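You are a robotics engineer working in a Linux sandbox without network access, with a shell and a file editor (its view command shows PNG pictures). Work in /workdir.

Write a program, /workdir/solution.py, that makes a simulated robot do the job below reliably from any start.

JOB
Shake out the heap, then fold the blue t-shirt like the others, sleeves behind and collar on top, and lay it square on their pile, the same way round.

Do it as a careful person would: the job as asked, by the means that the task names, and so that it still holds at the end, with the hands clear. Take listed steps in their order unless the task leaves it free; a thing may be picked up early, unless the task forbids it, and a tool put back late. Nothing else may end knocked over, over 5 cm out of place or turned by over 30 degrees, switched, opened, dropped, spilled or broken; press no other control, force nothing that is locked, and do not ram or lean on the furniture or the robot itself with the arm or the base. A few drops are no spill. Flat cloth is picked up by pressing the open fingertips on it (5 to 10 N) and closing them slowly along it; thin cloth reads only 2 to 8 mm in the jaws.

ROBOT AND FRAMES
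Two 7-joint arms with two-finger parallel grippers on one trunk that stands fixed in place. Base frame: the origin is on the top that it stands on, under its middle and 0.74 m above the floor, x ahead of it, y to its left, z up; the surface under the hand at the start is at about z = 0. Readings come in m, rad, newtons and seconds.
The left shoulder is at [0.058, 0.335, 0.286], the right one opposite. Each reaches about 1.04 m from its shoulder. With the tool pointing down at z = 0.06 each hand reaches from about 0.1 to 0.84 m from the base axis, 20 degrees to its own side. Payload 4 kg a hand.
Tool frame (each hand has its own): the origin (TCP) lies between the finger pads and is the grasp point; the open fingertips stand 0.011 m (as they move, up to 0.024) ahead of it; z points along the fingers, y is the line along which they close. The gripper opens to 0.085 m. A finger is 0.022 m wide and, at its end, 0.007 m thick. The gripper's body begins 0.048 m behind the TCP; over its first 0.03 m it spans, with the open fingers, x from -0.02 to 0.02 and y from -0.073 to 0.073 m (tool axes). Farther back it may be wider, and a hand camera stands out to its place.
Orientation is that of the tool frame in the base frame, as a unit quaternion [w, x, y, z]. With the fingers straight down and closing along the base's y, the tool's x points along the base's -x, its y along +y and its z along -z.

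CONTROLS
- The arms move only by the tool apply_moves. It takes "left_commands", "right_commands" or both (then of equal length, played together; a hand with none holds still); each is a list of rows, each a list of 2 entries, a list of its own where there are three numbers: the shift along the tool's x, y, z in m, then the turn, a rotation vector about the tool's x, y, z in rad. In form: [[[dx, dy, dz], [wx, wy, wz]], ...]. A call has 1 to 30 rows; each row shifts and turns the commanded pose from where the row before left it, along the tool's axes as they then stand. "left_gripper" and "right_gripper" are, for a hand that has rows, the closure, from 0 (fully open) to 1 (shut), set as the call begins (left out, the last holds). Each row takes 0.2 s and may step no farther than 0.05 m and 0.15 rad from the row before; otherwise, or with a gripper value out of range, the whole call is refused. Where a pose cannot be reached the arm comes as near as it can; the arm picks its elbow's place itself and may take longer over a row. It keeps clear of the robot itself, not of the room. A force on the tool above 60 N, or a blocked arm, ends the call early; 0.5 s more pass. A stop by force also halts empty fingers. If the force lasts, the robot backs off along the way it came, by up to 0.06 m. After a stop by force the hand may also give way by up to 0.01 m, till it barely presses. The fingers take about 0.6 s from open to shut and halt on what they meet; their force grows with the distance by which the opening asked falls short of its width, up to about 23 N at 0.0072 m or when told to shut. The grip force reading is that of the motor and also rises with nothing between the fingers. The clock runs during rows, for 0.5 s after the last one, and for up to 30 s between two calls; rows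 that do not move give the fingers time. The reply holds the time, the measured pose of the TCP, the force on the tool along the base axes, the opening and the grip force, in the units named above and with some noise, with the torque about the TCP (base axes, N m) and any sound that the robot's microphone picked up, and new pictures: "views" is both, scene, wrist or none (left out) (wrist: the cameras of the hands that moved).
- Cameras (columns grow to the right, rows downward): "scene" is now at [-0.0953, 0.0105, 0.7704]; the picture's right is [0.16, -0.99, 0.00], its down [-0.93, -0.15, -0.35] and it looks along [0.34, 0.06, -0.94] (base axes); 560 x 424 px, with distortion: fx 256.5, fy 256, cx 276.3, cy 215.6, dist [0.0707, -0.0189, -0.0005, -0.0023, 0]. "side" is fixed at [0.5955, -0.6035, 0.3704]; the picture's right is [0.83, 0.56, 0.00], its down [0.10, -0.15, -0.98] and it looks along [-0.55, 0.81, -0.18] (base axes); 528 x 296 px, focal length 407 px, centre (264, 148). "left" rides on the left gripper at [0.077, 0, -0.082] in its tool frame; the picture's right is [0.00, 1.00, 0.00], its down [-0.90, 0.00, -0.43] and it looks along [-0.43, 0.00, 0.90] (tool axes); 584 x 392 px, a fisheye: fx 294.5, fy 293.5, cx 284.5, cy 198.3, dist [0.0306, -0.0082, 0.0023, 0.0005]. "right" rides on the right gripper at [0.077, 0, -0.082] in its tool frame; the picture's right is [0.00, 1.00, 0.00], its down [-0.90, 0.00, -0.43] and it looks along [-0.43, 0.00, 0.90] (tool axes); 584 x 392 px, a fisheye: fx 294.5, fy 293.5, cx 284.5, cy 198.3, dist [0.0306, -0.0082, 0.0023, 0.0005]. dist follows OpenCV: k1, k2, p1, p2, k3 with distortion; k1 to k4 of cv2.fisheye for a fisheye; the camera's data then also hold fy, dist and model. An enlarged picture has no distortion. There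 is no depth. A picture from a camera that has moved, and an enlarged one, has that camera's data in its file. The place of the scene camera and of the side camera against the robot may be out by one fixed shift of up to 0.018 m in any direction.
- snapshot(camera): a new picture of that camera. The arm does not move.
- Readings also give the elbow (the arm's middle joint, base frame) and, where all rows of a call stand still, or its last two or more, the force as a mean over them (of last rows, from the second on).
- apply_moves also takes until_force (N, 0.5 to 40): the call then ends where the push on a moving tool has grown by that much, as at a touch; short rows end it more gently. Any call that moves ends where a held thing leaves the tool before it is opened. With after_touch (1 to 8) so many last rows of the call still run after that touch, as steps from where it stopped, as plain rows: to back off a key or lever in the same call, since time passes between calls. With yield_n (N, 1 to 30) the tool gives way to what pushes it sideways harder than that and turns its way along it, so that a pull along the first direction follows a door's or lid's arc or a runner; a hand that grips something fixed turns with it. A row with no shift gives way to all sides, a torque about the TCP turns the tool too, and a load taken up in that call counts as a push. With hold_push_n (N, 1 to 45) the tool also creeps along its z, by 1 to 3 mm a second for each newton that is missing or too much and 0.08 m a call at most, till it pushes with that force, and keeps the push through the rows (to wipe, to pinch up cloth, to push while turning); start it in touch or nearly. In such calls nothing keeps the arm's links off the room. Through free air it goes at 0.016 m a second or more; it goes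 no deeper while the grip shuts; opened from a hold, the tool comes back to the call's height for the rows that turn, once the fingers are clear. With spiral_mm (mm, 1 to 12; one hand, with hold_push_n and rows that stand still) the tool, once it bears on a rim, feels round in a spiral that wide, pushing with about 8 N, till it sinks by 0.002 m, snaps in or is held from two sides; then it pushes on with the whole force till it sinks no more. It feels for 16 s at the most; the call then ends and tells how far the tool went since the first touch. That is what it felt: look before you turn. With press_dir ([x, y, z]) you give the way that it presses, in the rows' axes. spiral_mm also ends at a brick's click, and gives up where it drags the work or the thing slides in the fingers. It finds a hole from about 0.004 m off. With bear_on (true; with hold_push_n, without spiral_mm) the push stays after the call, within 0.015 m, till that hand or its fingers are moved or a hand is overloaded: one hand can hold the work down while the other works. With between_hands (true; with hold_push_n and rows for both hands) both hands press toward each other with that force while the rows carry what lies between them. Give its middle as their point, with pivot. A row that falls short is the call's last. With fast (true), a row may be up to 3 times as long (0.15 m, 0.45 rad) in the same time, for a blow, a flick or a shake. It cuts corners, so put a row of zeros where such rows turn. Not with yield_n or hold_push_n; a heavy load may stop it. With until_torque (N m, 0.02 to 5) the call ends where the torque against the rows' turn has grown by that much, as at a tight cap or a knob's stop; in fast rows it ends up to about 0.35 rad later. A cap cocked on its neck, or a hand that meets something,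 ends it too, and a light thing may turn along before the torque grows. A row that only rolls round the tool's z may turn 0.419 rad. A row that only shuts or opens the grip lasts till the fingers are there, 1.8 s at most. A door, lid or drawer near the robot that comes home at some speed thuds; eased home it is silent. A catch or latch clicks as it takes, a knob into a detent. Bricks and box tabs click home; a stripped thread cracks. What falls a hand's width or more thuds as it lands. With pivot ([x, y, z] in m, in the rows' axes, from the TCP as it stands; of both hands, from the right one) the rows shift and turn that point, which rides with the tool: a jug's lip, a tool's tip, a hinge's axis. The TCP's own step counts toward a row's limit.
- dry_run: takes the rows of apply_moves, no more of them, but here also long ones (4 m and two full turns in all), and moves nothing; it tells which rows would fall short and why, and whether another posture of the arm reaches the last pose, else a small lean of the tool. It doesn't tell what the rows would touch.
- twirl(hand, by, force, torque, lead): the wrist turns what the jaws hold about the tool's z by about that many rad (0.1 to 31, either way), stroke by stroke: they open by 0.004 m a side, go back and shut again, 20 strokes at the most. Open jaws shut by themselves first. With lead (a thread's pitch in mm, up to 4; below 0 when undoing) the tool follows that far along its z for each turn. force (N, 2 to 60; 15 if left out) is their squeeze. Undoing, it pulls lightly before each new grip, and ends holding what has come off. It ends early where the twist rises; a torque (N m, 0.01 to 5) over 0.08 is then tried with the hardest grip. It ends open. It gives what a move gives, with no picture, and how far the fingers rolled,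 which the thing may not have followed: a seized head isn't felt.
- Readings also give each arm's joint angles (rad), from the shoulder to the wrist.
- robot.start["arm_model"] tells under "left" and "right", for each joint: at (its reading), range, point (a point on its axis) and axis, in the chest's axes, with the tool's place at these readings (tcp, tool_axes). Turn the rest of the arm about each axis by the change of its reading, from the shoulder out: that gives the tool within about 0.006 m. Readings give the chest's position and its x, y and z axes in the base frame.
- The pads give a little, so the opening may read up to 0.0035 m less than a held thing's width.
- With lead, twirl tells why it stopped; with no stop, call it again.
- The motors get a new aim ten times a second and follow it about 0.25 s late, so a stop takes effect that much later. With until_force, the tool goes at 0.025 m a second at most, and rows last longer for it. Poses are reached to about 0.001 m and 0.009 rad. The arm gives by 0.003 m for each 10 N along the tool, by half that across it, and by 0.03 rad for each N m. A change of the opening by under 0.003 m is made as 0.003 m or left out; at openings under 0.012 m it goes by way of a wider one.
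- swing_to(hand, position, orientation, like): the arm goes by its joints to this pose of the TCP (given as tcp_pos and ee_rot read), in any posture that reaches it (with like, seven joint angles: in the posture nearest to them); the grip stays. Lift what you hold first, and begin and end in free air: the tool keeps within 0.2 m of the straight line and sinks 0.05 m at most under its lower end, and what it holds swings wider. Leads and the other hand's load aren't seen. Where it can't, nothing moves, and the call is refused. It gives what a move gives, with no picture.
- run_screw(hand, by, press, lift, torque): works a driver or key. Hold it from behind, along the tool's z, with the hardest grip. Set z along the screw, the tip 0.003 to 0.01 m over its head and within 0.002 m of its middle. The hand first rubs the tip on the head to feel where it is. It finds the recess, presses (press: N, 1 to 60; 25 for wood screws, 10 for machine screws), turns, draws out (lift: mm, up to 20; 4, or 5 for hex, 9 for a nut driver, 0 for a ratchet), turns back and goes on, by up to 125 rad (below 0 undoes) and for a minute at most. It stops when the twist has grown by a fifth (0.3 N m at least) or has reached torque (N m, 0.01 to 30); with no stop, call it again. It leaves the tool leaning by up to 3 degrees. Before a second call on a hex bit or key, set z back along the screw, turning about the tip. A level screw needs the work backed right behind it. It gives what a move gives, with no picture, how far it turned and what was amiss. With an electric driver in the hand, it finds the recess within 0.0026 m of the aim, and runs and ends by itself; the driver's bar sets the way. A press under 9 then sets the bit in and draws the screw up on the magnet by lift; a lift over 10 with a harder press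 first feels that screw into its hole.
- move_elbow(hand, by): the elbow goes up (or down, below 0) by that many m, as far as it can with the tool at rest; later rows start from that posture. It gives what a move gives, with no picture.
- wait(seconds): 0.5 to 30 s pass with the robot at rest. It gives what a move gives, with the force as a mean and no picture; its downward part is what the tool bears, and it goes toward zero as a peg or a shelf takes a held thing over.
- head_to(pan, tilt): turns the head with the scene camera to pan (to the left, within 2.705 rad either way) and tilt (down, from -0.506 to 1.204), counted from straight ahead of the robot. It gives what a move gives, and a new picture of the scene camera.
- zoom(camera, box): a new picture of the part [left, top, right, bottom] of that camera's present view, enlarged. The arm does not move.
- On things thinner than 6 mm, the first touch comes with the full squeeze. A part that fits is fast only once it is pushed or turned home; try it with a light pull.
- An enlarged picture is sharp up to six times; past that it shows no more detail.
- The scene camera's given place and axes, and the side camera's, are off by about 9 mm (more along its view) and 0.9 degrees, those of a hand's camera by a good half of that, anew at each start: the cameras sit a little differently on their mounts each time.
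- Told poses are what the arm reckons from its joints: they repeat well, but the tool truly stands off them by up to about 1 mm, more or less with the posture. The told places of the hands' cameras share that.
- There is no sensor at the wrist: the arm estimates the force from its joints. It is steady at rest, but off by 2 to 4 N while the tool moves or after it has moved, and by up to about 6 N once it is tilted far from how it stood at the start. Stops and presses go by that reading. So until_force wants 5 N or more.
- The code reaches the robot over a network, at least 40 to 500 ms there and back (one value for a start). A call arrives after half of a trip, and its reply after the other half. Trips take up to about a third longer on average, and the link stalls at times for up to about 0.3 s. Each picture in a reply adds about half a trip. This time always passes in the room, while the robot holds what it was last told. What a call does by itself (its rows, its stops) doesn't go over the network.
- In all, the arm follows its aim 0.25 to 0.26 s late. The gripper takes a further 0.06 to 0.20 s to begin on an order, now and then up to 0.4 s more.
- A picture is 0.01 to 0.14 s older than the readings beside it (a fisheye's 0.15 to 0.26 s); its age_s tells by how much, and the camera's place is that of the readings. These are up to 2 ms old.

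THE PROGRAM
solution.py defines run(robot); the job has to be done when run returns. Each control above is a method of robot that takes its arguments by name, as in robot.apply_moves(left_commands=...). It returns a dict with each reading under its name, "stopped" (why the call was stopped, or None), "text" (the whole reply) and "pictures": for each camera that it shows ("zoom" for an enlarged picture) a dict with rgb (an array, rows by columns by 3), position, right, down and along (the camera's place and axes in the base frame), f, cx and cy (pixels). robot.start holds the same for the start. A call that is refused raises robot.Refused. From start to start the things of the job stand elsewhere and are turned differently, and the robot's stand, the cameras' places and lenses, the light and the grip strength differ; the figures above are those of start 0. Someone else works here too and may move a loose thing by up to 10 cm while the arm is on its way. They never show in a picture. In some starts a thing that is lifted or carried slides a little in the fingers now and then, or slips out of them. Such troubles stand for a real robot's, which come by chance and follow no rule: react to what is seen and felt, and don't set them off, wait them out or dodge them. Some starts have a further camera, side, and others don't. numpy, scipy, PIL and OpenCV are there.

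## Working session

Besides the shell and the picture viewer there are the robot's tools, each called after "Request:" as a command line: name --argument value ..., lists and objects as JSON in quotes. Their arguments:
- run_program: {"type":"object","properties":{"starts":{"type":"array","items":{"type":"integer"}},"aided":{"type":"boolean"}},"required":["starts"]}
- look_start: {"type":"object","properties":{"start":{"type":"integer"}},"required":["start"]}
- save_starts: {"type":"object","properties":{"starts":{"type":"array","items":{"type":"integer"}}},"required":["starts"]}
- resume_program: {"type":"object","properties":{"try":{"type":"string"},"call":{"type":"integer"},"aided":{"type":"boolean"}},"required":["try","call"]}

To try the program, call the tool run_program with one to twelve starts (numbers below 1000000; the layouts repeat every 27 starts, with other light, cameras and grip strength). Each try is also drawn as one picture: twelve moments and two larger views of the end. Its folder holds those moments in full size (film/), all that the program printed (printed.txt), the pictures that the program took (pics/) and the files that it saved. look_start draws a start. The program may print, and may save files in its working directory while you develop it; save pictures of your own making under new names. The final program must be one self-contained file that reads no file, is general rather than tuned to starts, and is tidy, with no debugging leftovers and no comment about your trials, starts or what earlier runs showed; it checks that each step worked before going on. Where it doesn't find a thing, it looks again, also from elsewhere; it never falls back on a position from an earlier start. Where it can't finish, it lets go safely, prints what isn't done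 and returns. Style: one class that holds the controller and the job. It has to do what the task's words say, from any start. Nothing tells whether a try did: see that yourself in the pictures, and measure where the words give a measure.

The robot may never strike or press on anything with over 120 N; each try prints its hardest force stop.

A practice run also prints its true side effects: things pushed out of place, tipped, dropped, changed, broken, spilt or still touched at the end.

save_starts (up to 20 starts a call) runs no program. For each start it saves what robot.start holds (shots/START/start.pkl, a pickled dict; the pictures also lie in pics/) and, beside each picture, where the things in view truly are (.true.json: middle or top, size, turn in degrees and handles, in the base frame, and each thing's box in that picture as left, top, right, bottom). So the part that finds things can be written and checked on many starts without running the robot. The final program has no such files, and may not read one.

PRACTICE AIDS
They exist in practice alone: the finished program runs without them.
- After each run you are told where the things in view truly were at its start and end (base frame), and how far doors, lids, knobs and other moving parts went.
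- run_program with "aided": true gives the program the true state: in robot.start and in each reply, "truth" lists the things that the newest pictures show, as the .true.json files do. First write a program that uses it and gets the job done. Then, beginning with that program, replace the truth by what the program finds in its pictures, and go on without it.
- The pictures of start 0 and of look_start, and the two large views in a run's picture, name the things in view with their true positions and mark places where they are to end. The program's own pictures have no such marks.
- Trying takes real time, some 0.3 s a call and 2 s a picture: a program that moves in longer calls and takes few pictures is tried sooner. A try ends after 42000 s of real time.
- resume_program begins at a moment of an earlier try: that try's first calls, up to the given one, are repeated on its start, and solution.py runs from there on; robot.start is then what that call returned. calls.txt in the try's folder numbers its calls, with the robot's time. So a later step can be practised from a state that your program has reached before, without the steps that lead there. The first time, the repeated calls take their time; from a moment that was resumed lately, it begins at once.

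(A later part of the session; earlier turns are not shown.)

```bash
cd /workdir/dev; cat src/a_head* src/b_motion*
```

```text
"""Shakes out a heaped blue t-shirt, folds it like those on the pile and lays it on top of them."""
import itertools
from collections import Counter
from contextlib import suppress
from types import SimpleNamespace

import cv2
import numpy as np
from scipy.ndimage import map_coordinates
from scipy.optimize import least_squares, minimize
from scipy.spatial.transform import Rotation

HANDS = ("left", "right")
SIDE = {"left": 1, "right": -1}

# The robot: link lengths, and balls (x, y, z, radius) that stand for its shape.
UPPER_ARM, FOREARM, WRIST_TO_TCP, TCP_TO_TIP, FULL_GAP = 0.4208, 0.3143, 0.3095, 0.024, 0.085
HAND_BALLS = np.array([
    [0, 0.015, 0.008, 0.014], [0, -0.015, 0.008, 0.014], [0, 0.024, -0.03, 0.018], [0, -0.024, -0.03, 0.018],
    [0, 0.036, -0.068, 0.026], [0, -0.036, -0.068, 0.026], [0, 0, -0.115, 0.042], [0.077, 0, -0.092, 0.038],
    [0.055, 0, -0.16, 0.04], [0, 0, -0.18, 0.046], [0, 0, -0.245, 0.046], [0, 0, -0.31, 0.052]])
UPPER_ARM_BALLS = np.array([[0.32, 0, 0, 0.066], [0.24, 0, 0, 0.068], [0.16, 0.015, 0, 0.072], [0.08, 0.01, 0, 0.068],
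                            [0, 0.03, 0, 0.072], [0, -0.015, 0, 0.08]])
ARM_RADII = np.r_[HAND_BALLS[:, 3], 0.045, 0.045, 0.05, 0.055, UPPER_ARM_BALLS[:, 3]]
JOINT_MARGINS = np.array([[0.12, 0.1, 0.12, 0.35, 0.15, 0.12, 0.15], [-0.12, -0.1, -0.12, -0.08, -0.15, -0.12, -0.15]]).T
STEEPEST_LEAN = 0.95
MAST_BALLS = np.array(
    [[0, 0, 0.02, 0.05], [0, 0, 0.07, 0.045], [0.055, 0, 0.095, 0.035], [-0.055, 0, 0.095, 0.035], [-0.09, 0, 0.8, 0.095]]
    + [[-0.17 * (z - 0.1), 0, z, 0.037 - 0.03 * z] for z in np.arange(0.15, 0.73, 0.05)])
PARK = {hand: np.array([0.33, 0.54 * SIDE[hand]]) for hand in HANDS}
PARK_HEIGHT, HANG_HEIGHT, FETCH_HEIGHT = 0.23, 0.47, 0.38
PASSAGE = ((0.17, 0.14), (0, 0.165))
HANDIEST = np.array([0.42, 0.04])
FRONT_VIEW = dict(pan=0.0, tilt=1.05)

# How far a waypoint lets the tool stray: in yaw, in lean and from level fingertips (rad), and from its place (m).
FREE, LOOSE, HANG, CARRY = (1.0, 0.6, 9, 0), (0.7, 0.45, 9, 0), (0.45, 0.6, 9, 0.012), (0.3, 0.45, 9, 0)
PLACE, PINCH, FIXED, ROAM = (0.12, 0.25, 9, 0), (0.12, 0.35, 0.01, 0), (0.004, 0.004, 9, 0), (1.5, 0.6, 9, 0.025)
THREAD, LEAVE = (0.45, 0.6, 9, 0.04), (0.2, 0.25, 9, 0.012)

# The things. A t-shirt's outline is given as (along, across), from the middle of its hem.
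BASIN_HALF, BASIN_HEIGHT = np.array([0.1475, 0.1125]), 0.085
BASIN_SEARCH = (np.array([0.55, 0.0]), 0.3)
HEAP_HEIGHT, PILE_HEIGHT, COLLAR_RISE = 0.115, 0.04, 0.012
PILE_HALF, PILE_TOLERANCE = np.array([0.1145, 0.0945]), 0.025
MOST_STEPS = 26
HALF_OUTLINE = np.array([[0, 0.154], [0.24, 0.158], [0.25, 0.195], [0.305, 0.215], [0.38, 0.165], [0.415, 0.068], [0.43, 0.05], [0.416, 0.02]])
OUTLINE = np.vstack([HALF_OUTLINE, HALF_OUTLINE[::-1] * [1, -1]])
SHIRT_LENGTH, HEM_WIDTH = OUTLINE[:, 0].max(), 2 * OUTLINE[0, 1]
PRINT_AT = np.array([0.273, 0])
HALF_HUNG = np.array([[-0.02, 0.23], [0.04, 0.23], [0.1, 0.16], [0.31, 0.155]])
HUNG_OUTLINE = np.vstack([HALF_HUNG, HALF_HUNG[::-1] * [1, -1]])
SHIRT_AREA = cv2.contourArea(OUTLINE.astype(np.float32))
STATIONS = np.arange(0.05, 0.38, 0.02)
CELL = 0.003


class Unfinished(Exception):
    """The job cannot be carried on."""


class Setback(Exception):
    """A step went wrong, so the shirt has to be looked at afresh."""


class Blocked(Setback):
    """A step cannot be done with the shirt where it lies."""


def unit(angle):
    return np.stack([np.cos(angle), np.sin(angle)], -1)


def bearing(vector):
    return np.arctan2(vector[..., 1], vector[..., 0])


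def length(vector):
    return np.linalg.norm(vector, axis=-1)


def wrap(angle):
    return (angle + np.pi) % (2 * np.pi) - np.pi


def turned(points, angle):
    """Plane points turned about the origin."""
    x, y = np.moveaxis(np.asarray(points, float), -1, 0)
    return np.stack([x * np.cos(angle) - y * np.sin(angle), x * np.sin(angle) + y * np.cos(angle)], -1)


def lifted(places, height):
    return np.concatenate([places, np.full_like(places[..., :1], height)], -1)


def box(centre, angle, half, height=0.0):
    return SimpleNamespace(centre=np.array(centre, float), angle=angle, half=np.array(half, float), height=height)


def local(frame, points):
    return turned(points - frame.centre, -frame.angle)


def placed(frame, points):
    return frame.centre + turned(points, frame.angle)


def box_distance(shape, points):
    """Distance of plane points from a rectangle, negative inside it."""
    over = np.abs(local(shape, points)) - shape.half
    return length(np.maximum(over, 0)) + np.minimum(over.max(-1), 0)


def box_corners(shape):
    return placed(shape, shape.half * [[1, 1], [-1, 1], [-1, -1], [1, -1]])


def along_edges(polygon, count):
    """So many evenly spaced points round a polygon."""
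    ring = np.vstack([polygon, polygon[:1]])
    run = np.r_[0, np.cumsum(length(np.diff(ring, axis=0)))]
    at = np.linspace(0, run[-1], count, endpoint=False)
    return np.stack([np.interp(at, run, ring[:, 0]), np.interp(at, run, ring[:, 1])], -1)


def waypoint(place, height, yaw, freedom, lean=(0, 0)):
    """A place for the fingertips. The jaws close across the yaw; the wrist would like to lean that way."""
    return np.r_[place, height, yaw, lean, freedom]


class ShirtFolder:
    def __init__(self, robot):
        self.robot, self.state = robot, robot.start
        self.model = {hand: SimpleNamespace(**{key: np.array(value) for key, value in model.items()})
                      for hand, model in robot.start["arm_model"].items() if hand in HANDS}
        self.chest = np.array(robot.start["chest position"])
        self.shoulder = {hand: self.chest + np.r_[model.point[0, :2], model.point[1, 2]] for hand, model in self.model.items()}
        columns = [[*self.shoulder[hand][:2], z, 0.05 + 0.04 * z] for hand in HANDS for z in np.linspace(0.04, 0.29, 5)]
        self.body = np.vstack([MAST_BALLS, columns])
        self.mount = {camera: np.zeros(9) for camera in ("scene",) + HANDS}
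        self.view = self.table = self.basin = self.basin_way = self.pile = None
        self.tucked, self.failures, self.chance = None, Counter(), np.random.default_rng(0)

    # ---- Planning: the fingertips' way is given, the arms' postures along it are chosen ----

    def azimuth(self, hand, place):
        return bearing(np.asarray(place)[..., :2] - self.shoulder[hand][:2])

    def posture(self, hand, joints):
        """The tool's pose at these joint angles, the joints' axes, and balls that stand for the arm."""
        model = self.model[hand]
        turns = Rotation.from_rotvec(((joints - model.at)[..., None] * model.axis).reshape(-1, 3)).as_matrix()
        frame, place = np.broadcast_to(np.eye(3), (*joints.shape[:-1], 3, 3)), self.chest
        points, hinges = [], []
        for turn, link, axis in zip(np.moveaxis(turns.reshape(*joints.shape, 3, 3), -3, 0),
                                    np.diff(model.point, axis=0, prepend=0), model.axis):
            place = place + frame @ link
            points.append(place), hinges.append(frame @ axis)
            frame = frame @ turn
        tcp, axes = place + frame @ (model.tcp - model.point[6]), frame @ model.tool_axes.T
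        balls = [tcp[..., None, :] + HAND_BALLS[:, :3] @ np.swapaxes(axes, -1, -2),
                 points[5][..., None, :] + np.linspace(0.25, 1, 4)[:, None] * (points[3] - points[5])[..., None, :],
                 points[1][..., None, :] + UPPER_ARM_BALLS[:, :2] @ np.stack([(points[3] - points[1]) / UPPER_ARM, hinges[1]], -2)]
        return SimpleNamespace(joints=joints, tcp=tcp, axes=axes, points=np.stack(points, -2), hinges=np.stack(hinges, -2),
                               balls=np.concatenate(balls, -2))

    def elbow_up(self, hand, route):
        """Rough joint angles along a route, with the tool upright and the arm in front of the mast."""
        arm = route[:, :3] + (0, 0, WRIST_TO_TCP + TCP_TO_TIP) - self.shoulder[hand]
        azimuth, radius = np.unwrap(bearing(arm)), np.maximum(length(arm[:, :2]), 0.26)
        behind = (SIDE[hand] * route[:, 1] < 0) & (SIDE[hand] * azimuth < -1.48)
        azimuth[behind], radius[behind] = -1.75 * SIDE[hand], 0.53
        chord = np.minimum(np.hypot(radius, arm[:, 2]), 0.68)
        pitch = np.arctan2(radius, arm[:, 2]) - np.arccos((UPPER_ARM ** 2 + chord ** 2 - FOREARM ** 2) / (2 * UPPER_ARM * chord))
        bend = np.arccos((chord ** 2 - UPPER_ARM ** 2 - FOREARM ** 2) / (2 * UPPER_ARM * FOREARM))
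        spin, zero = np.sign(self.model[hand].axis[0, 2]), 0 * pitch
        return np.stack([spin * azimuth, pitch, zero, bend, zero, np.pi - pitch - bend, spin * (route[:, 3] - azimuth - np.pi)], -1)

    @staticmethod
    def overlap(balls, radii, others, other_radii):
        """How far each ball comes too near to the nearest of the others."""
        squares = (balls ** 2).sum(-1)[..., None] + (others ** 2).sum(-1)[..., None, :] - 2 * balls @ np.swapaxes(others, -1, -2)
        return np.maximum(0.012 + radii - (np.sqrt(np.abs(squares)) - other_radii).min(-1), 0) / 0.004

    @staticmethod
    def headroom(balls, things):
        """How far each ball of an arm is from the things and, unless it stands for a finger, from the table."""
        gaps = [np.maximum(box_distance(thing, balls[..., :2]), balls[..., 2] - thing.height) for thing in things]
        return np.min(gaps + [balls[..., 2] + np.where(np.arange(len(ARM_RADII)) < 4, 1, 0.008)], 0) - ARM_RADII

    def strain(self, hand, arm, route, things):
        """What speaks against an arm's postures along a route, as residuals for each waypoint."""
        _, jaws, down = np.moveaxis(arm.axes, -1, 0)
        limits = self.model[hand].range + JOINT_MARGINS
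        excess = np.concatenate([
            (np.abs(arm.joints - limits.mean(1)) - np.ptp(limits, axis=1) / 2) / 0.04,
            (0.6 - np.hypot(arm.joints[..., [1, 5]], np.cos(arm.joints[..., [2, 4]]))) / 0.08,
            (0.016 - self.headroom(arm.balls, things)) / 0.004, (down[..., 2:] + np.cos(STEEPEST_LEAN)) / 0.04], -1)
        return np.concatenate([
            (arm.tcp + TCP_TO_TIP * down - route[:, :3]) / (0.003 + route[:, 9:] * (1, 1, 0.3)),
            (down + np.c_[np.sin(route[:, 4:6]), np.cos(length(route[:, 4:6]))]) / route[:, 7:8],
            wrap(bearing(jaws) - np.pi / 2 - route[:, 3])[..., None] / route[:, 6:7], jaws[..., 2:] / route[:, 8:9],
            arm.joints[..., [4, 6]] / 6, np.maximum(excess, 0),
            self.overlap(arm.balls[..., :18, :], ARM_RADII[:18], self.body[:, :3], self.body[:, 3]),
            self.overlap(arm.balls[..., :10, :], ARM_RADII[:10], arm.balls[..., 16:, :], ARM_RADII[16:])], -1)

    def draft(self, routes, onward=False, handicap=0):
        """A rough plan, with more waypoints between the given ones. Onward ones start from the arms' present postures."""
        keys = [0]
        for step in np.abs(np.diff(np.array(list(routes.values())), axis=1)).max(0):
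            keys.append(keys[-1] + int(max(length(step[:3]) / 0.11, step[3] / 0.7)) + 1)
        plan = SimpleNamespace(hands=tuple(routes), keys=keys, onward=onward, handicap=handicap, routes={}, arms={})
        for hand, route in routes.items():
            route, column = np.array(route), self.shoulder[hand][:2]
            table = np.c_[route, np.unwrap(self.azimuth(hand, route)), length(route[:, :2] - column), route[:, 6] == FREE[0]]
            *dense, azimuth, radius, free = (np.interp(np.arange(keys[-1] + 1), keys, entry) for entry in table.T)
            plan.routes[hand] = dense = np.transpose(dense)
            dense[free > 0, :2] = (column + radius[:, None] * unit(azimuth))[free > 0]
            joints = self.elbow_up(hand, dense)
            if onward:
                joints[:, 1] *= np.sign(np.cos(self.joints(hand)[2]))
                joints += self.joints(hand) - joints[0]
            plan.arms[hand] = self.posture(hand, joints)
        return plan

    def refine(self, plan, things, rounds):
        """Fits a plan's joint angles to its routes by damped Gauss-Newton steps.

        The arms follow rows with the least joint motion, so swinging an elbow round under a still tool is costly here."""
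        joints = np.hstack([plan.arms[hand].joints for hand in plan.hands])
        count, width = joints.shape
        parts = {hand: slice(7 * index, 7 * index + 7) for index, hand in enumerate(plan.hands)}
        idle = [self.posture(hand, self.joints(hand)).balls for hand in HANDS if hand not in parts]
        nudges, index = np.vstack([np.zeros(width), 1e-4 * np.eye(width)])[:, None], np.arange(count)

        def judge(candidate):
            arms = {hand: self.posture(hand, (candidate + nudges)[..., part]) for hand, part in parts.items()}
            one, other = [arm.balls for arm in arms.values()] + idle
            misses = [arm.tcp + TCP_TO_TIP * arm.axes[..., 2] - plan.routes[hand][:, :3] for hand, arm in arms.items()]
            terms = np.concatenate([self.strain(hand, arm, plan.routes[hand], things) for hand, arm in arms.items()]
                                   + [(misses[0] - misses[-1]) / 0.015, self.overlap(one, ARM_RADII, other, ARM_RADII)], -1)
            stiffness = np.tile(np.eye(width) / 0.5 ** 2, (count - 1, 1, 1))
            for hand, arm in arms.items():
                points, hinges = ((entry[0, 1:] + entry[0, :-1]) / 2 for entry in (arm.points, arm.hinges))
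                swing = np.linalg.svd(np.concatenate([np.cross(hinges, points), hinges], -1))[0][..., -1] / 0.04
                stiffness[:, parts[hand], parts[hand]] += swing[:, None] * swing[..., None]
            steps = np.diff(candidate, axis=0)
            pulls = np.einsum("nij,nj->ni", stiffness, steps)
            return (terms[0] ** 2).sum() + (pulls * steps).sum(), terms, stiffness, pulls

        best, damping = judge(joints), 100.0
        for _ in range(rounds):
            cost, terms, stiffness, pulls = best
            slopes = (terms[1:] - terms[0]) / 1e-4
            normal = np.zeros((count, width, count, width))
            normal[index, :, index] = np.einsum("inm,jnm->nij", slopes, slopes) + damping * np.eye(width)
            normal[0, :, 0] += 1e9 * plan.onward * np.eye(width)
            for first, second in itertools.product((0, 1), repeat=2):
                normal[index[:-1] + first, :, index[:-1] + second] += stiffness * (-1) ** (first + second)
            gradient = np.einsum("inm,nm->ni", slopes, terms[0]) - np.diff(pulls, axis=0, prepend=0, append=0)
            step = np.linalg.solve(normal.reshape(joints.size, -1), -gradient.ravel()).reshape(joints.shape)
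            step /= np.maximum(np.abs(step).max(1, keepdims=True) / 0.25, 1)
            trial = judge(joints + step)
            steps = np.diff(joints + step, axis=0)
            gain = cost - (trial[1][0] ** 2).sum() - np.einsum("ni,nij,nj", steps, stiffness, steps)
            if gain > 0:
                joints, best = joints + step, trial
            damping *= 1 / 3 if gain > 0 else 5
            if 0 < gain < 0.003 * cost and damping < 10 or damping > 1e6:
                break
        plan.cost, plan.strain, plan.terms, plan.clear = best[0], (best[1][0] ** 2).sum(-1).max(), best[1][0], True
        for hand, part in parts.items():
            plan.arms[hand] = arm = self.posture(hand, joints[:, part])
            miss = (plan.routes[hand][:, :3] - TCP_TO_TIP * arm.axes[..., 2] - arm.tcp) * (plan.routes[hand][:, 9:] == 0)
            arm.tcp = arm.tcp + miss
            plan.clear &= length(miss).max() < 0.02 and self.headroom(arm.balls + miss[:, None], things).min() > 0.004
        return plan

    def easiest(self, drafts, things):
        """The best of some drafts, refined. After failures, the less easy ones get their chance."""
        for plan in drafts:
            plan.handicap += 30 * self.failures.total() * self.chance.random()
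        for rounds, kept in ((8, 4), (40, 2), (80, 1)):
            drafts = sorted((self.refine(plan, things, rounds) for plan in drafts), key=lambda plan: plan.cost + plan.handicap)[:kept]
        return drafts[0]

    def parked(self, hand, near=None):
        """The waypoint off to the side, with the wrist rolled as it is at the waypoint near."""
        roll = 0 if near is None else np.clip(near[3] - self.azimuth(hand, near) - np.pi, -2.6, 2.6)
        return waypoint(PARK[hand], PARK_HEIGHT, self.azimuth(hand, PARK[hand]) + np.pi + roll, FREE)

    def drafts(self, choices, back=True, flip=np.pi):
        """Drafts from the parking places along each choice of routes, for all flips of the yaws that the wrists allow."""
        found = []
        for routes in choices:
            variants = []
            for hand, route in routes.items():
                route = np.array(route)
                roll = self.elbow_up(hand, route)[route[:, 6] < LOOSE[0], 6] * np.sign(self.model[hand].axis[0, 2])
                turns = [turn for turn in flip * np.arange(-6, 7) if np.abs(roll + turn).max() < 3.6]
                flipped = [route + turn * np.eye(10)[3] for turn in turns or [-flip * np.round(roll.mean() / flip)]]
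                variants.append([[self.parked(hand, r[0]), *r] + [self.parked(hand, r[-1])] * back for r in flipped])
            found += [self.draft(dict(zip(routes, variant))) for variant in itertools.product(*variants)]
        return found

    # ---- Moving ----

    def call(self, control, **arguments):
        try:
            reply = getattr(self.robot, control)(**arguments)
        except self.robot.Refused as refusal:
            self.state = self.robot.wait(seconds=0.5)
            raise Blocked(f"{control} was refused: {refusal}") from refusal
        if "left_tcp_pos" in reply:
            self.state = reply
        return reply

    def joints(self, hand):
        return np.array(self.state[hand + "_joint angles"])

    def pose(self, hand):
        return np.array(self.state[hand + "_tcp_pos"]), Rotation.from_quat(np.roll(self.state[hand + "_ee_rot"], -1))

    def here(self, hand):
        """The hand's present pose as a waypoint."""
        tcp, rotation = self.pose(hand)
        _, jaws, down = rotation.as_matrix().T
        usual = self.azimuth(hand, tcp) + np.pi + np.sign(self.model[hand].axis[0, 2]) * self.joints(hand)[4::2].sum()
        tip = tcp + TCP_TO_TIP * down
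        return waypoint(tip[:2], tip[2], usual + wrap(bearing(jaws) - np.pi / 2 - usual), CARRY, np.arcsin(-down[:2]))

    def rows(self, poses, step):
        """Rows from where the hands stand through poses, a list of (TCP, rotation) for each hand."""
        rows = {hand: [] for hand in poses}
        last = {hand: self.pose(hand) for hand in poses}
        for goals in zip(*poses.values()):
            moves = {hand: (goal[0] - last[hand][0], (last[hand][1].inv() * goal[1]).as_rotvec())
                     for hand, goal in zip(poses, goals)}
            count = int(max(max(length(shift) / step, length(turn) / max(3 * step, 0.1)) for shift, turn in moves.values())) + 1
            for hand, goal in zip(poses, goals):
                shift, turn = moves[hand]
                frames = last[hand][1] * Rotation.from_rotvec(np.arange(count)[:, None] / count * turn)
                rows[hand] += [[row.tolist(), (turn / count).tolist()] for row in frames.inv().apply(shift / count)]
                last[hand] = goal
        return rows

    def move(self, poses, step=0.049, gap=None, rest=0, **options):
        """Moves through poses after some rows of rest; gap sets the jaws as the move begins. A load goes in short stages."""
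        rows = self.rows(poses, step)
        rows = {hand: [[[0, 0, 0], [0, 0, 0]]] * rest + rows[hand] for hand in rows}
        if gap is not None:
            options.update({hand + "_gripper": max(1 - gap / FULL_GAP, 0) for hand in rows})
        count, loaded = len(next(iter(rows.values()))), min(self.state[hand + "_finger_gap"] for hand in rows) < 0.012
        stage = 8 if "until_force" in options else 10 if loaded else 30
        for part in np.array_split(np.arange(count), -(-count // stage)):
            reply = self.call("apply_moves", **{hand + "_commands": [rows[hand][i] for i in part] for hand in rows}, **options)
            if reply["stopped"] or "out of reach" in reply["text"]:
                break
        return reply

    def shifted(self, shifts):
        """Poses for moves of the hands, by lists of shifts from where they stand."""
        return {hand: [(self.pose(hand)[0] + shift, self.pose(hand)[1]) for shift in shifts[hand]] for hand in shifts}

    @staticmethod
    def stretch_of(plan, first, last):
        """A plan's poses from its waypoint first to its waypoint last, forward or backward, without the first."""
        sense = 1 if last > first else -1
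        span = range(plan.keys[first] + sense, plan.keys[last] + sense, sense)
        return {hand: [(arm.tcp[i], Rotation.from_matrix(arm.axes[i])) for i in span] for hand, arm in plan.arms.items()}

    def travel(self, poses, **options):
        """Moves through poses to the last one, even if something slips from the jaws or an arm lags on the way."""
        for _ in range(3):
            reply = self.move(poses, **options)
            gaps = self.nearest(poses)
            if gaps[-1] < 0.015 and not reply["stopped"]:
                return reply
            if reply["stopped"] and "left the tool" not in reply["stopped"]:
                break
            poses = {hand: poses[hand][min(gaps.argmin() + 1, len(gaps) - 1):] for hand in poses}
        raise Blocked(reply["stopped"] or "an arm fell short")

    def follow(self, plan, first, last, **options):
        return self.travel(self.stretch_of(plan, first, last), **options)

    def nearest(self, poses):
        """How far the hands are from each of some poses."""
        return np.max([length([tcp for tcp, _ in poses[hand]] - self.pose(hand)[0]) for hand in poses], 0)

    def retrace(self, plan, first, last):
        """Goes back to a plan's waypoint first, from wherever the hands stand on the way to its waypoint last."""
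        poses = self.stretch_of(plan, last, first)
        nearest = self.nearest(poses).argmin()
        self.travel({hand: poses[hand][nearest:] for hand in poses}, step=0.035)

    def withdraw(self, plan, first):
        """Takes the empty hands along the rest of a plan. If an arm sticks, they go on by their joints, stage by stage."""
        last = len(plan.keys) - 1
        try:
            self.follow(plan, first, last)
        except Blocked:
            reached = plan.keys[first] + 1 + self.nearest(self.stretch_of(plan, first, last)).argmin()
            for index, hand in itertools.product([key for key in plan.keys if key >= reached], plan.hands):
                with suppress(Blocked):
                    self.swing(hand, plan.arms[hand], index)
            self.park()

    def swing(self, hand, arm, index=0):
        """Takes an arm by its joints to one of its planned postures."""
        orientation = np.roll(Rotation.from_matrix(arm.axes[index]).as_quat(), 1)
        return self.call("swing_to", hand=hand, position=arm.tcp[index].tolist(), orientation=orientation.tolist(),
                         like=arm.joints[index].tolist())

    def set_out(self, plan, **options):
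        """Takes the parked hands to a plan's first waypoint."""
        if not plan.clear:
            raise Blocked("there is no room for the hands")
        for hand, arm in plan.arms.items():
            self.swing(hand, arm)
        return self.follow(plan, 0, 1, **options)

    def park(self):
        """Lets go, lifts the hands clear and takes them aside, if need be by way of a place in front."""
        def away():
            return sorted((hand for hand in HANDS if length(self.pose(hand)[0][:2] - PARK[hand]) > 0.03),
                          key=lambda hand: -SIDE[hand] * self.pose(hand)[0][1])

        for hand in away():
            rise = max(0.2 - self.pose(hand)[0][2], 0)
            self.move(self.shifted({hand: [(0, 0, rise)]}), gap=max(self.state[hand + "_finger_gap"], 0.03), rest=1)
        for via in (None, None, (0.15, 0.1), (0.4, 0.1), (0.4, 0.3)):
            for hand in away():
                goal = self.parked(hand, self.here(hand))
                stops = [goal] if via is None else [waypoint(np.multiply(via, (1, SIDE[hand])), 0.3, np.pi, FREE), goal]
                for stop in stops:
                    with suppress(Blocked):
                        self.swing(hand, self.posture(hand, self.elbow_up(hand, stop[None])))
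        if away():
            raise Unfinished("an arm is stuck")
```

```bash
cd /workdir/dev; cat src/c_see.py src/d_room.py
```

```text
    # ---- Pictures ----

    def picture(self, camera, around=None):
        """A new picture, enlarged to what shows the points around, if any are given."""
        picture = dict(self.call("snapshot", camera=camera)["pictures"][camera], camera=camera)
        return picture if around is None else self.enlarged(picture, around)

    def enlarged(self, picture, around):
        pixels = self.project(picture, np.asarray(around, float))
        size = np.array(picture["rgb"].shape[1::-1])
        half = np.minimum((np.ptp(pixels, axis=0) / size).max(), 1) * size / 2
        middle = np.clip((pixels.min(0) + pixels.max(0)) / 2, half, size - half)
        reply = self.call("zoom", camera=picture["camera"], box=np.r_[middle - half, middle + half].astype(int).tolist())
        return dict(reply["pictures"]["zoom"], camera=picture["camera"])

    def in_camera(self, picture, points, mount):
        """Points in a camera's true axes. Its mount's error is a turn, an offset, and a shift against the robot."""
        turn, offset, shift = mount[picture["camera"]].reshape(3, 3)
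        axes = np.array([picture["right"], picture["down"], picture["along"]])
        return ((points - picture["position"] - shift) @ axes.T - offset) @ Rotation.from_rotvec(turn).as_matrix()

    def project(self, picture, points):
        x, y, z = np.moveaxis(self.in_camera(picture, points, self.mount), -1, 0)
        k = picture.get("dist", np.zeros(5))
        if picture.get("model") == "fisheye":
            angle = np.arctan2(np.hypot(x, y), z)
            scale = angle * np.polyval([*k[3::-1], 1], angle ** 2) / np.maximum(np.hypot(x, y), 1e-9)
            x, y, seen = x * scale, y * scale, angle < 1.2
        else:
            x, y = x / np.maximum(z, 1e-3), y / np.maximum(z, 1e-3)
            r2 = x * x + y * y
            scale, seen = np.polyval([k[4], k[1], k[0], 1], r2), r2 < 2.5
            x, y = (x * scale + 2 * k[2] * x * y + k[3] * (r2 + 2 * x * x),
                    y * scale + 2 * k[3] * x * y + k[2] * (r2 + 2 * y * y))
        pixels = np.stack([picture["f"] * x + picture["cx"], picture.get("fy", picture["f"]) * y + picture["cy"]], -1)
        return np.where(seen[..., None], pixels, -1e3)

    def sample(self, picture, points):
        """The colours that a picture shows at a grid of points, and where it shows them at all."""
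        pixels = self.project(picture, points).astype(np.float32)
        colours = cv2.remap(picture["rgb"].astype(np.float32), pixels, None, cv2.INTER_LINEAR, borderMode=cv2.BORDER_REPLICATE)
        return colours, np.all((pixels >= 0) & (pixels <= np.array(picture["rgb"].shape[1::-1]) - 1), -1)

    def top_view(self, picture, area, cell, height=0.0):
        """A picture laid on a level rectangle: its colours, where they are valid, and each cell's place."""
        steps = [np.arange(-half, half + cell / 2, cell) for half in area.half]
        places = area.centre + turned(np.stack(np.meshgrid(*steps), -1), area.angle)
        return *self.sample(picture, lifted(places, height)), places

    @staticmethod
    def blue(colours):
        red, green, blue = np.moveaxis(colours, -1, 0)
        return (blue > 1.35 * red + 8) & (green > 1.25 * red + 4)

    @staticmethod
    def yellow(colours):
        red, green, blue = np.moveaxis(colours, -1, 0)
        return (green > 1.55 * blue + 8) & (green > 0.72 * red) & (red > 60)

    @staticmethod
    def blob(mask):
        """The largest patch of a mask with its holes filled."""
        mask = cv2.morphologyEx(mask.astype(np.uint8), cv2.MORPH_OPEN, np.ones((3, 3), np.uint8))
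        contours = cv2.findContours(mask, cv2.RETR_EXTERNAL, cv2.CHAIN_APPROX_NONE)[0]
        largest = sorted(contours, key=cv2.contourArea)[-1:]
        return cv2.drawContours(np.zeros_like(mask), largest, -1, 1, cv2.FILLED) > 0

    @staticmethod
    def hull(mask):
        mask = mask.astype(np.uint8)
        return (cv2.fillConvexPoly(mask, cv2.convexHull(cv2.findNonZero(mask)), 1) if mask.any() else mask) > 0

    # ---- Calibration: the table's grain must fall on the same places in all pictures ----

    def grain(self, picture, area, cell):
        colours, seen, places = self.top_view(picture, area, cell)
        light = np.log(colours.mean(-1) + 5)
        plain = seen & ~self.blue(colours) & ~self.yellow(colours) & (box_distance(self.table, places) < -0.01)
        plain &= np.abs(light - np.median(light[plain])) < 0.4
        plain &= (self.clearance(places, []) > 0.01) & (box_distance(self.basin, places) > 0.04)
        detail = cv2.GaussianBlur(light, (0, 0), 1.0) - cv2.GaussianBlur(light, (0, 0), 4.0)
        return np.clip(detail, -0.03, 0.03), cv2.erode(plain.astype(np.uint8), np.ones((11, 11), np.uint8)) > 0, places

    @staticmethod
    def matches(first, second, search, size=40):
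        """Patches of one grain map found again in another: both places, and how sharply each way is told."""
        (detail, plain, places), (other, other_plain, _) = first, second
        cell, found, sums = length(places[0, 1] - places[0, 0]), [], []
        for row, column in itertools.product(*(range(search, n - size - search, size // 2) for n in detail.shape)):
            patch = np.s_[row:row + size, column:column + size]
            if plain[patch].all() and other_plain[patch].all():
                window = other[row - search:row + size + search, column - search:column + size + search]
                sums.append(cv2.matchTemplate(window, detail[patch], cv2.TM_CCOEFF_NORMED))
                _, peak, _, (x, y) = cv2.minMaxLoc(sums[-1])
                if peak < 0.5 or not (0 < x < 2 * search and 0 < y < 2 * search):
                    continue
                slope = np.array(np.gradient(sums[-1][y - 1:y + 2, x - 1:x + 2]))[::-1, 1, 1]
                near = sums[-1][y - 1:y + 2, x - 1:x + 2]
                mixed = (near[0, 2] + near[2, 0] - near[0, 0] - near[2, 2]) / 4
                curve = np.array([[2 * peak - near[1, 0] - near[1, 2], mixed], [mixed, 2 * peak - near[0, 1] - near[2, 1]]])
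                if np.linalg.eigvalsh(curve)[0] > 0.003:
                    shift = np.array([x, y]) - search + np.clip(np.linalg.solve(curve, slope), -1, 1)
                    place = places[patch].mean((0, 1))
                    found.append((place, place + shift * cell, np.linalg.cholesky(curve).T))
        return found

    def on_table(self, picture, places, mount):
        """Where what was put at these places comes to lie under other mounts."""
        rays = self.in_camera(picture, lifted(places, 0), self.mount)
        frame = self.in_camera(picture, np.vstack([np.zeros(3), np.eye(3)]), mount)
        back = np.linalg.inv(frame[1:] - frame[0])
        eye, rays = -frame[0] @ back, rays @ back
        return eye[:2] - rays[:, :2] * eye[2] / rays[:, 2:]

    def calibrate(self, overviews, close_ups):
        """Fits the cameras' mounts; returns how many patches of grain agree with the fit."""
        area, cell = box((0.15, 0), 0, (0.6, 0.6)), 0.002
        spread = {camera: np.repeat([0.009, 0.006, 0.008] if camera == "scene" else [0.005, 0.003, 1e-5], 3)
                  for camera in self.mount}
        pictures = overviews + close_ups

        def mounts(values):
            return {camera: part * spread[camera] for camera, part in zip(spread, values.reshape(-1, 9))}

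        def misfits(values):
            return np.concatenate([np.zeros((0, 2))] + [np.einsum("nij,nj->ni", sharpness, self.on_table(
                one, here, mounts(values)) - self.on_table(other, there, mounts(values))) / (0.2 * cell)
                for one, other, here, there, sharpness in pairs])

        def residuals(values, tolerance):
            misfit = misfits(values)
            size = length(misfit)[:, None] / tolerance + 1e-9
            return np.r_[values, (misfit * np.sqrt(np.log1p(size ** 2)) / size).ravel()]

        values = np.zeros(9 * len(spread))
        for search, tolerances in ((24, (8, 3, 1.5)), (8, (2, 1))):
            maps, pairs = [self.grain(picture, area, cell) for picture in pictures], []
            for i, j in itertools.combinations(range(len(pictures)), 2):
                found = self.matches(maps[i], maps[j], search)
                if found:
                    pairs.append((pictures[i], pictures[j], *map(np.array, zip(*found))))
            for tolerance in tolerances:
                values = least_squares(residuals, values, args=(tolerance,), max_nfev=12).x
            agreeing = int((length(misfits(values)) < 1.5).sum())
            self.mount = mounts(values)
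        return agreeing

    # ---- Finding the table, the basin and the pile ----

    @staticmethod
    def best_rectangle(score, places, seed, angles):
        """The rectangle round the seed that holds the greatest sum of a score map."""
        cell, side = length(places[0, 1] - places[0, 0]), max(score.shape)
        centre = (seed - places[0, 0]) / cell
        best = (-np.inf,)
        for angle in angles:
            basis = turned(np.eye(2), angle).T
            upright = cv2.warpAffine(score.astype(np.float32), np.c_[basis, centre - basis.sum(1) * (side - 0.5)],
                                     (2 * side, 2 * side), flags=cv2.INTER_LINEAR | cv2.WARP_INVERSE_MAP)
            sums = cv2.integral(upright - 1e-3)
            low, high = np.full(2, side - 12), np.full(2, side + 12)
            for axis in (0, 1) * 3:
                table = sums if axis == 0 else sums.T
                run = table[high[1 - axis]] - table[low[1 - axis]]
                low[axis], high[axis] = run[:side].argmin(), side + run[side:].argmax()
                total = run[high[axis]] - run[low[axis]]
            if total > best[0]:
                best = (total, box(seed + turned((low + high) / 2 - side, angle) * cell, angle, (high - low) / 2 * cell))
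        return best[1]

    def fit_rectangle(self, score, places, seed):
        rough = self.best_rectangle(score, places, seed, np.radians(np.arange(0, 90, 5)))
        return self.best_rectangle(score, places, seed, rough.angle + np.radians(np.arange(-4, 4.1, 0.5)))

    def find_table(self, pictures):
        """The table top is the rectangle that is coloured like the ground round the robot's middle."""
        total = count = 0
        for picture in pictures:
            colours, seen, places = self.top_view(picture, box((0.1, 0), 0, (0.9, 0.9)), 0.006)
            shade = np.log(cv2.GaussianBlur(colours, (0, 0), 1.0) + 5)
            shade -= np.median(shade[seen & (length(places - (0.08, 0.03)) < 0.25)], 0)
            light = shade.mean(-1)
            unlike = np.hypot(np.minimum(light, 0) / 0.33, length(shade - light[..., None]) / 0.14)
            cloth = self.blue(colours) | self.yellow(colours)
            total, count = total + np.clip(2 - 2 * unlike, -1, 0.7) * (seen & ~cloth), count + seen
        return self.fit_rectangle(total / np.maximum(count, 1), places, np.array([0.15, 0.0]))

    def find_basin(self, picture, near, radius):
        """The basin shows four edges at its rim and four dark grooves at its foot. Returns how clear they are, and the basin."""
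        def search(centre, reach, cell, angles):
            best, layers, (long, short) = (-np.inf,), [], np.round((BASIN_HALF - 0.002) / cell).astype(int)
            for height, blur, darkest in ((BASIN_HEIGHT, 0.8, 0.5), (0.003, 0.003 / cell, 0.8)):
                colours, seen, places = self.top_view(picture, box(centre, 0, (reach + 0.2,) * 2), cell, height)
                light = np.log(colours.mean(-1) + 20)
                free = seen & (box_distance(self.table, places) < 0.12) & ~self.blue(colours) & ~self.yellow(colours)
                layers += [cv2.GaussianBlur(light, (0, 0), blur), free & (light > np.median(light[free]) - darkest)]
            layers, middle = np.dstack(layers).astype(np.float32), (len(seen) - 1) / 2
            inside = np.abs(np.arange(len(seen)) - middle) * cell <= reach
            for angle in angles:
                warp = cv2.getRotationMatrix2D((middle, middle), np.degrees(angle), 1)
                rim, rim_free, foot, foot_free = np.moveaxis(cv2.warpAffine(layers, warp, seen.shape), -1, 0)
                score = 0
                for axis, offset, run in ((1, long, short), (0, short, long)):
                    edge = np.abs(np.gradient(rim, axis=axis)) - np.abs(np.gradient(rim, axis=1 - axis))
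                    groove = sum(np.roll(foot, sense * round(0.012 / cell), axis) - foot for sense in (-1, 1))
                    for line in (np.clip(edge, 0, 0.05) * rim_free + 0.001, np.clip(groove, 0, 0.15) * foot_free + 0.03):
                        line = np.log(cv2.blur(line, (int(1.7 * run) | 1, 3) if axis == 0 else (3, int(1.7 * run) | 1)))
                        score = score + np.roll(line, offset, axis) + np.roll(line, -offset, axis)
                row, column = np.unravel_index(np.where(np.outer(inside, inside), score, -np.inf).argmax(), seen.shape)
                if score[row, column] > best[0]:
                    best = (score[row, column], places.mean((0, 1)) + turned([column - middle, row - middle], angle) * cell, angle)
            return best

        _, centre, angle = search(near, radius, 0.004, np.radians(np.arange(0, 180, 3)))
        score, centre, angle = search(centre, 0.015, 0.002, angle + np.radians(np.arange(-3, 3.1, 0.5)))
        return np.exp(score / 8), box(centre, angle, BASIN_HALF, BASIN_HEIGHT)

    def find_pile(self, picture):
        """The pile's top as a rectangle whose angle points to its collar, or None."""
        colours, seen, places = self.top_view(picture, box((0, 0.1), 0, (0.7, 0.7)), 0.005, PILE_HEIGHT)
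        top = self.blob(self.yellow(colours) & seen & (box_distance(self.table, places) < 0.01))
        if not 0.02 < top.sum() * 0.005 ** 2 < 0.07:
            return None
        seed = places[top].mean(0)
        colours, seen, places = self.top_view(picture, box(seed, 0, (0.18, 0.18)), 0.0015, PILE_HEIGHT)
        pile = self.fit_rectangle(2.0 * self.blob(self.yellow(colours) & seen) - 1, places, seed)
        if pile.half[1] > pile.half[0]:
            pile = box(pile.centre, pile.angle + np.pi / 2, pile.half[::-1])
        light = np.log(self.top_view(picture, box(pile.centre, pile.angle, pile.half - (0.01, 0.03)), 0.001, PILE_HEIGHT)[0].mean(-1) + 5)
        seams = np.abs(cv2.GaussianBlur(light, (0, 0), 2) - cv2.GaussianBlur(light, (0, 0), 6)).mean(0)
        collar = pile.angle + np.pi * (seams[:32].mean() > seams[-32:].mean())
        return box(pile.centre + COLLAR_RISE / 2 * unit(collar), wrap(collar), pile.half + (COLLAR_RISE / 2, 0), PILE_HEIGHT)

    # ---- Finding the shirt ----

    def find_print(self, colours, cloth, places):
        """Where on the cloth the print's yellow body shows, and its pale wings, which are its upper part. Either may be None."""
        body = self.yellow(colours) & cloth & (colours[..., 0] > 0.7 * colours[cloth, 2].sum() / max(cloth.sum(), 1))
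        if self.blob(body).sum() * CELL ** 2 < 1e-4:
            return None, None
        middle = places[body].mean(0)
        red = colours[..., 0]
        pale = cloth & ~self.blue(colours) & (colours[..., 2] > 0.7 * red) & (red > 0.6 * np.median(red[body]))
        wings = self.blob(pale & (length(places - middle) < 0.05))
        return middle, places[wings].mean(0) if wings.sum() * CELL ** 2 > 2e-4 else None

    def find_shirt(self, pictures, height=0.006):
        """The ground that the shirt covers in all of the pictures at once, or None."""
        covered, found = True, False
        for picture in pictures:
            colours, seen, places = self.top_view(picture, box(self.table.centre, 0, (0.78, 0.78)), CELL, height)
            yellow = self.yellow(colours) & (box_distance(self.pile, places) > 0.05) & (box_distance(self.table, places) < 0)
            cloth = (self.blue(colours) | yellow) & seen & (box_distance(self.table, places) < 0.05)
            cloth = self.blob(cv2.morphologyEx(cloth.astype(np.uint8), cv2.MORPH_CLOSE, np.ones((3, 3) if len(pictures) == 1 else (5, 5), np.uint8)))
            covered, found = covered & (cloth | ~seen | (colours.mean(-1) < 45)), found | cloth
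        mask = self.blob(covered & found).astype(np.uint8)
        if mask.sum() * CELL ** 2 < 0.04 * SHIRT_AREA:
            return None
        columns, rows = cv2.findContours(mask, cv2.RETR_EXTERNAL, cv2.CHAIN_APPROX_NONE)[0][0][:, 0].T
        outside, inside = (cv2.distanceTransform(part, cv2.DIST_L2, cv2.DIST_MASK_PRECISE) for part in (1 - mask, mask))
        emblem, wings = self.find_print(colours, cloth, places)
        return SimpleNamespace(
            mask=mask, places=places, points=places[mask > 0], rim=places[rows, columns], emblem=emblem, wings=wings,
            share=mask.sum() * CELL ** 2 / SHIRT_AREA, distance=(outside - inside + mask - 0.5) * CELL)

    @staticmethod
    def outside(shirt, points):
        """How far plane points lie outside the shirt, negative on it."""
        return map_coordinates(shirt.distance, np.moveaxis(points - shirt.places[0, 0], -1, 0)[::-1] / CELL, order=1, mode="nearest")

    def fit_shape(self, shirt, edge, guesses, tries=1):
        """Fits points of an outline to the shirt's. Returns the misfit, and the frame at the hem's middle facing the collar."""
        inner = edge * 0.8 + (0.03, 0)

        def misfit(pose):
            on_edge, within = (self.outside(shirt, pose[..., None, :2] + turned(part, pose[..., 2:])) for part in (edge, inner))
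            return np.minimum(np.abs(on_edge), 0.02).mean(-1) + np.clip(within, 0, 0.02).mean(-1)

        misfits, fits = misfit(guesses), []
        while np.isfinite(misfits).any() and len(fits) < tries:
            best = guesses[misfits.argmin()]
            misfits[np.abs(wrap(guesses[:, 2] - best[2])) < 0.4] = np.inf
            fit = minimize(misfit, best, method="Nelder-Mead", options=dict(
                initial_simplex=best + np.vstack([np.zeros(3), np.diag([0.01, 0.01, 0.05])]), xatol=3e-4, fatol=1e-5))
            fits.append((fit.fun, box(fit.x[:2], wrap(fit.x[2]), (0, 0))))
        return min(fits, key=lambda fit: fit[0], default=(np.inf, None))

    def fit_hem(self, shirt):
        """Fits the shirt's lower part, however the rest lies. An edge that the print comes near to is a fold, not the hem."""
        edge, rim = along_edges(OUTLINE, 90), shirt.rim[::3]
        one, other = (rim[i] for i in np.nonzero(np.abs(length(rim[:, None] - rim) - HEM_WIDTH + 0.01) < 0.025))
        guesses = np.c_[(one + other) / 2, bearing(other - one) + np.pi / 2]
        if shirt.emblem is not None:
            guesses = guesses[((shirt.emblem - guesses[:, :2]) * unit(guesses[:, 2])).sum(1) > 0.1]
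        return self.fit_shape(shirt, edge[edge[:, 0] < 0.16], guesses, 4)

    def fit_front(self, shirt):
        """Fits the shirt as lying face up, with each side spread or tucked under, and with its hem maybe turned over.

        The frame also tells which sides are spread, by how much the hem falls short, and what share of the rest is filled."""
        middle, fits = shirt.points.mean(0), []
        angles = bearing(shirt.emblem - middle) + np.arange(-0.8, 0.81, 0.04)
        guesses = np.c_[shirt.emblem - turned(PRINT_AT, angles), angles]
        for spread in ((), (1,), (-1,), (1, -1)):
            left, right = (1 if side in spread else self.CREASE for side in (1, -1))
            edge = along_edges(np.clip(OUTLINE, (0, -right), (1, left)), 140)
            firm = (edge[:, 0] > 0.06) & ((np.abs(edge[:, 0] - 0.31) > 0.085) | (np.abs(edge[:, 1]) < 0.105))
            misfit, frame = self.fit_shape(shirt, edge[firm], guesses)
            along, across = local(frame, shirt.points).T
            frame.short = along[np.abs(across) < 0.04].min(initial=0.1)
            edge[:, 0] = np.maximum(edge[:, 0], frame.short)
            frame.spread, frame.filled = spread, shirt.share * SHIRT_AREA / cv2.contourArea(edge.astype(np.float32))
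            fits.append((misfit, frame))
        return min(fits, key=lambda fit: fit[0])

    def flank(self, shirt, frame, side):
        """How far out a side of the shirt lies at the stations along it."""
        along, across = local(frame, shirt.points).T
        return np.array([(side * across[np.abs(along - station) < 0.01]).max(initial=0) for station in STATIONS])

    def has_moved(self, colour, before, after):
        """Whether a colour shows in new places; an arm can only hide it."""
        old, new = (colour(picture["rgb"].astype(np.float32)) for picture in (before, after))
        thing = self.blob(old)
        new &= after["rgb"].max(-1) > 0.6 * np.median(before["rgb"][thing].max(-1))
        new &= cv2.dilate(thing.astype(np.uint8), np.ones((41, 41), np.uint8)) > 0
        new &= cv2.dilate((old | thing).astype(np.uint8), np.ones((5, 5), np.uint8)) == 0
        return self.blob(new).sum() > 25

    # ---- Room on the table ----

    def clearance(self, points, things):
        """How far plane points lie from the robot's feet and from the things."""
        gaps = [length(points - self.shoulder[hand][:2]) - 0.05 for hand in HANDS]
        gaps += [box_distance(thing, points) for thing in (box((0, 0), 0, (0.09, 0.05)), self.pile, *things)]
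        return np.min(gaps, 0)

    def spots(self, outline, angles, basin):
        """For each angle the best place for a garment of this outline, as (handicap, place, angle). Sleeves need little room."""
        rim, found = along_edges(outline, 80), []
        sleeve = np.abs(rim[:, 1]) > 0.165
        grid = np.mgrid[0.27:0.55:0.0125, -0.25:0.2:0.0125].reshape(2, -1).T
        for angle in angles:
            offset = turned(rim.mean(0), angle)
            points = grid[:, None] + turned(rim, angle) - offset
            room = np.minimum(self.clearance(points, [basin]) + 0.015 * sleeve, 0.045 * sleeve - box_distance(self.table, points))
            reach = np.array([length(points[:, rim[:, 0] < 0.03] - self.shoulder[hand][:2]) for hand in HANDS])
            handicap = (600 * np.maximum(0.04 - room.min(1), 0) + 90 * length(grid - HANDIEST)
                        + 200 * np.maximum(0.22 - reach.min((0, 2)), 0) + 200 * np.maximum(reach.max((0, 2)) - 0.76, 0))
            found.append((handicap.min(), grid[handicap.argmin()] - offset, angle))
        return sorted(found, key=lambda spot: spot[0])

    def basin_ways(self, heap):
        """Ways to slide the basin along an edge of the table, those that leave the best room for the shirt first."""
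        def free(basin):
            return (box_distance(self.table, basin.centre) < -0.059 and box_distance(basin, heap).min() > 0.01
                    and self.clearance(along_edges(box_corners(basin), 60), []).min() > 0.025)

        ways, start, limit = [], local(self.table, self.basin.centre), self.table.half - 0.06
        square = self.basin.angle + wrap(4 * (self.table.angle - self.basin.angle)) / 4
        for axis, sense, turn in itertools.product((0, 1), (-1, 1), np.radians((0, -45, 45, -90, 90))):
            lane, forward = start.copy(), -np.sign(start[1 - axis]) * np.eye(2)[1 - axis]
            lane[axis] = sense * limit[axis]
            for run in np.arange(0.6, 0.1, -0.02) if length(lane - start) < 0.22 else ():
                way = [box(placed(self.table, lane + share * run * forward), square + share * turn, BASIN_HALF, BASIN_HEIGHT)
                       for share in np.linspace(0.05, 1, 10)]
                if all(map(free, way)):
                    handicap = np.mean([spot[0] for spot in self.spots(OUTLINE, np.radians((55, 85, 100)), way[-1])])
                    ways.append((handicap + 2 * abs(turn) + 5 * run, [self.basin, *way[::3]]))
                    break
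        return [way for _, way in sorted(ways, key=lambda entry: entry[0])]

    def basin_plan(self, way, things):
        """The easiest plan for sliding the basin through these poses by the middle of one of its walls."""
        choices = []
        for hand, wall in itertools.product(HANDS, range(4)):
            outward = [basin.angle + wall * np.pi / 2 for basin in way]
            grips = [(basin.centre + (BASIN_HALF[wall % 2] - 0.005) * unit(angle), angle + np.pi / 2)
                     for basin, angle in zip(way, outward)]
            if all(0.2 < length(place - self.shoulder[hand][:2]) < 0.75 for place, _ in grips):
                above = [waypoint(place, BASIN_HEIGHT + 0.05, yaw, FIXED) for place, yaw in (grips[0], grips[-1])]
                held = [waypoint(place, BASIN_HEIGHT - 0.024, yaw, FIXED) for place, yaw in grips]
                lookout = waypoint((grips[0][0] + way[0].centre) / 2, 0.27, grips[0][1], CARRY)
                choices.append({hand: [lookout, above[0], *held, above[1]]})
        return self.easiest(self.drafts(choices), things) if choices else None
```

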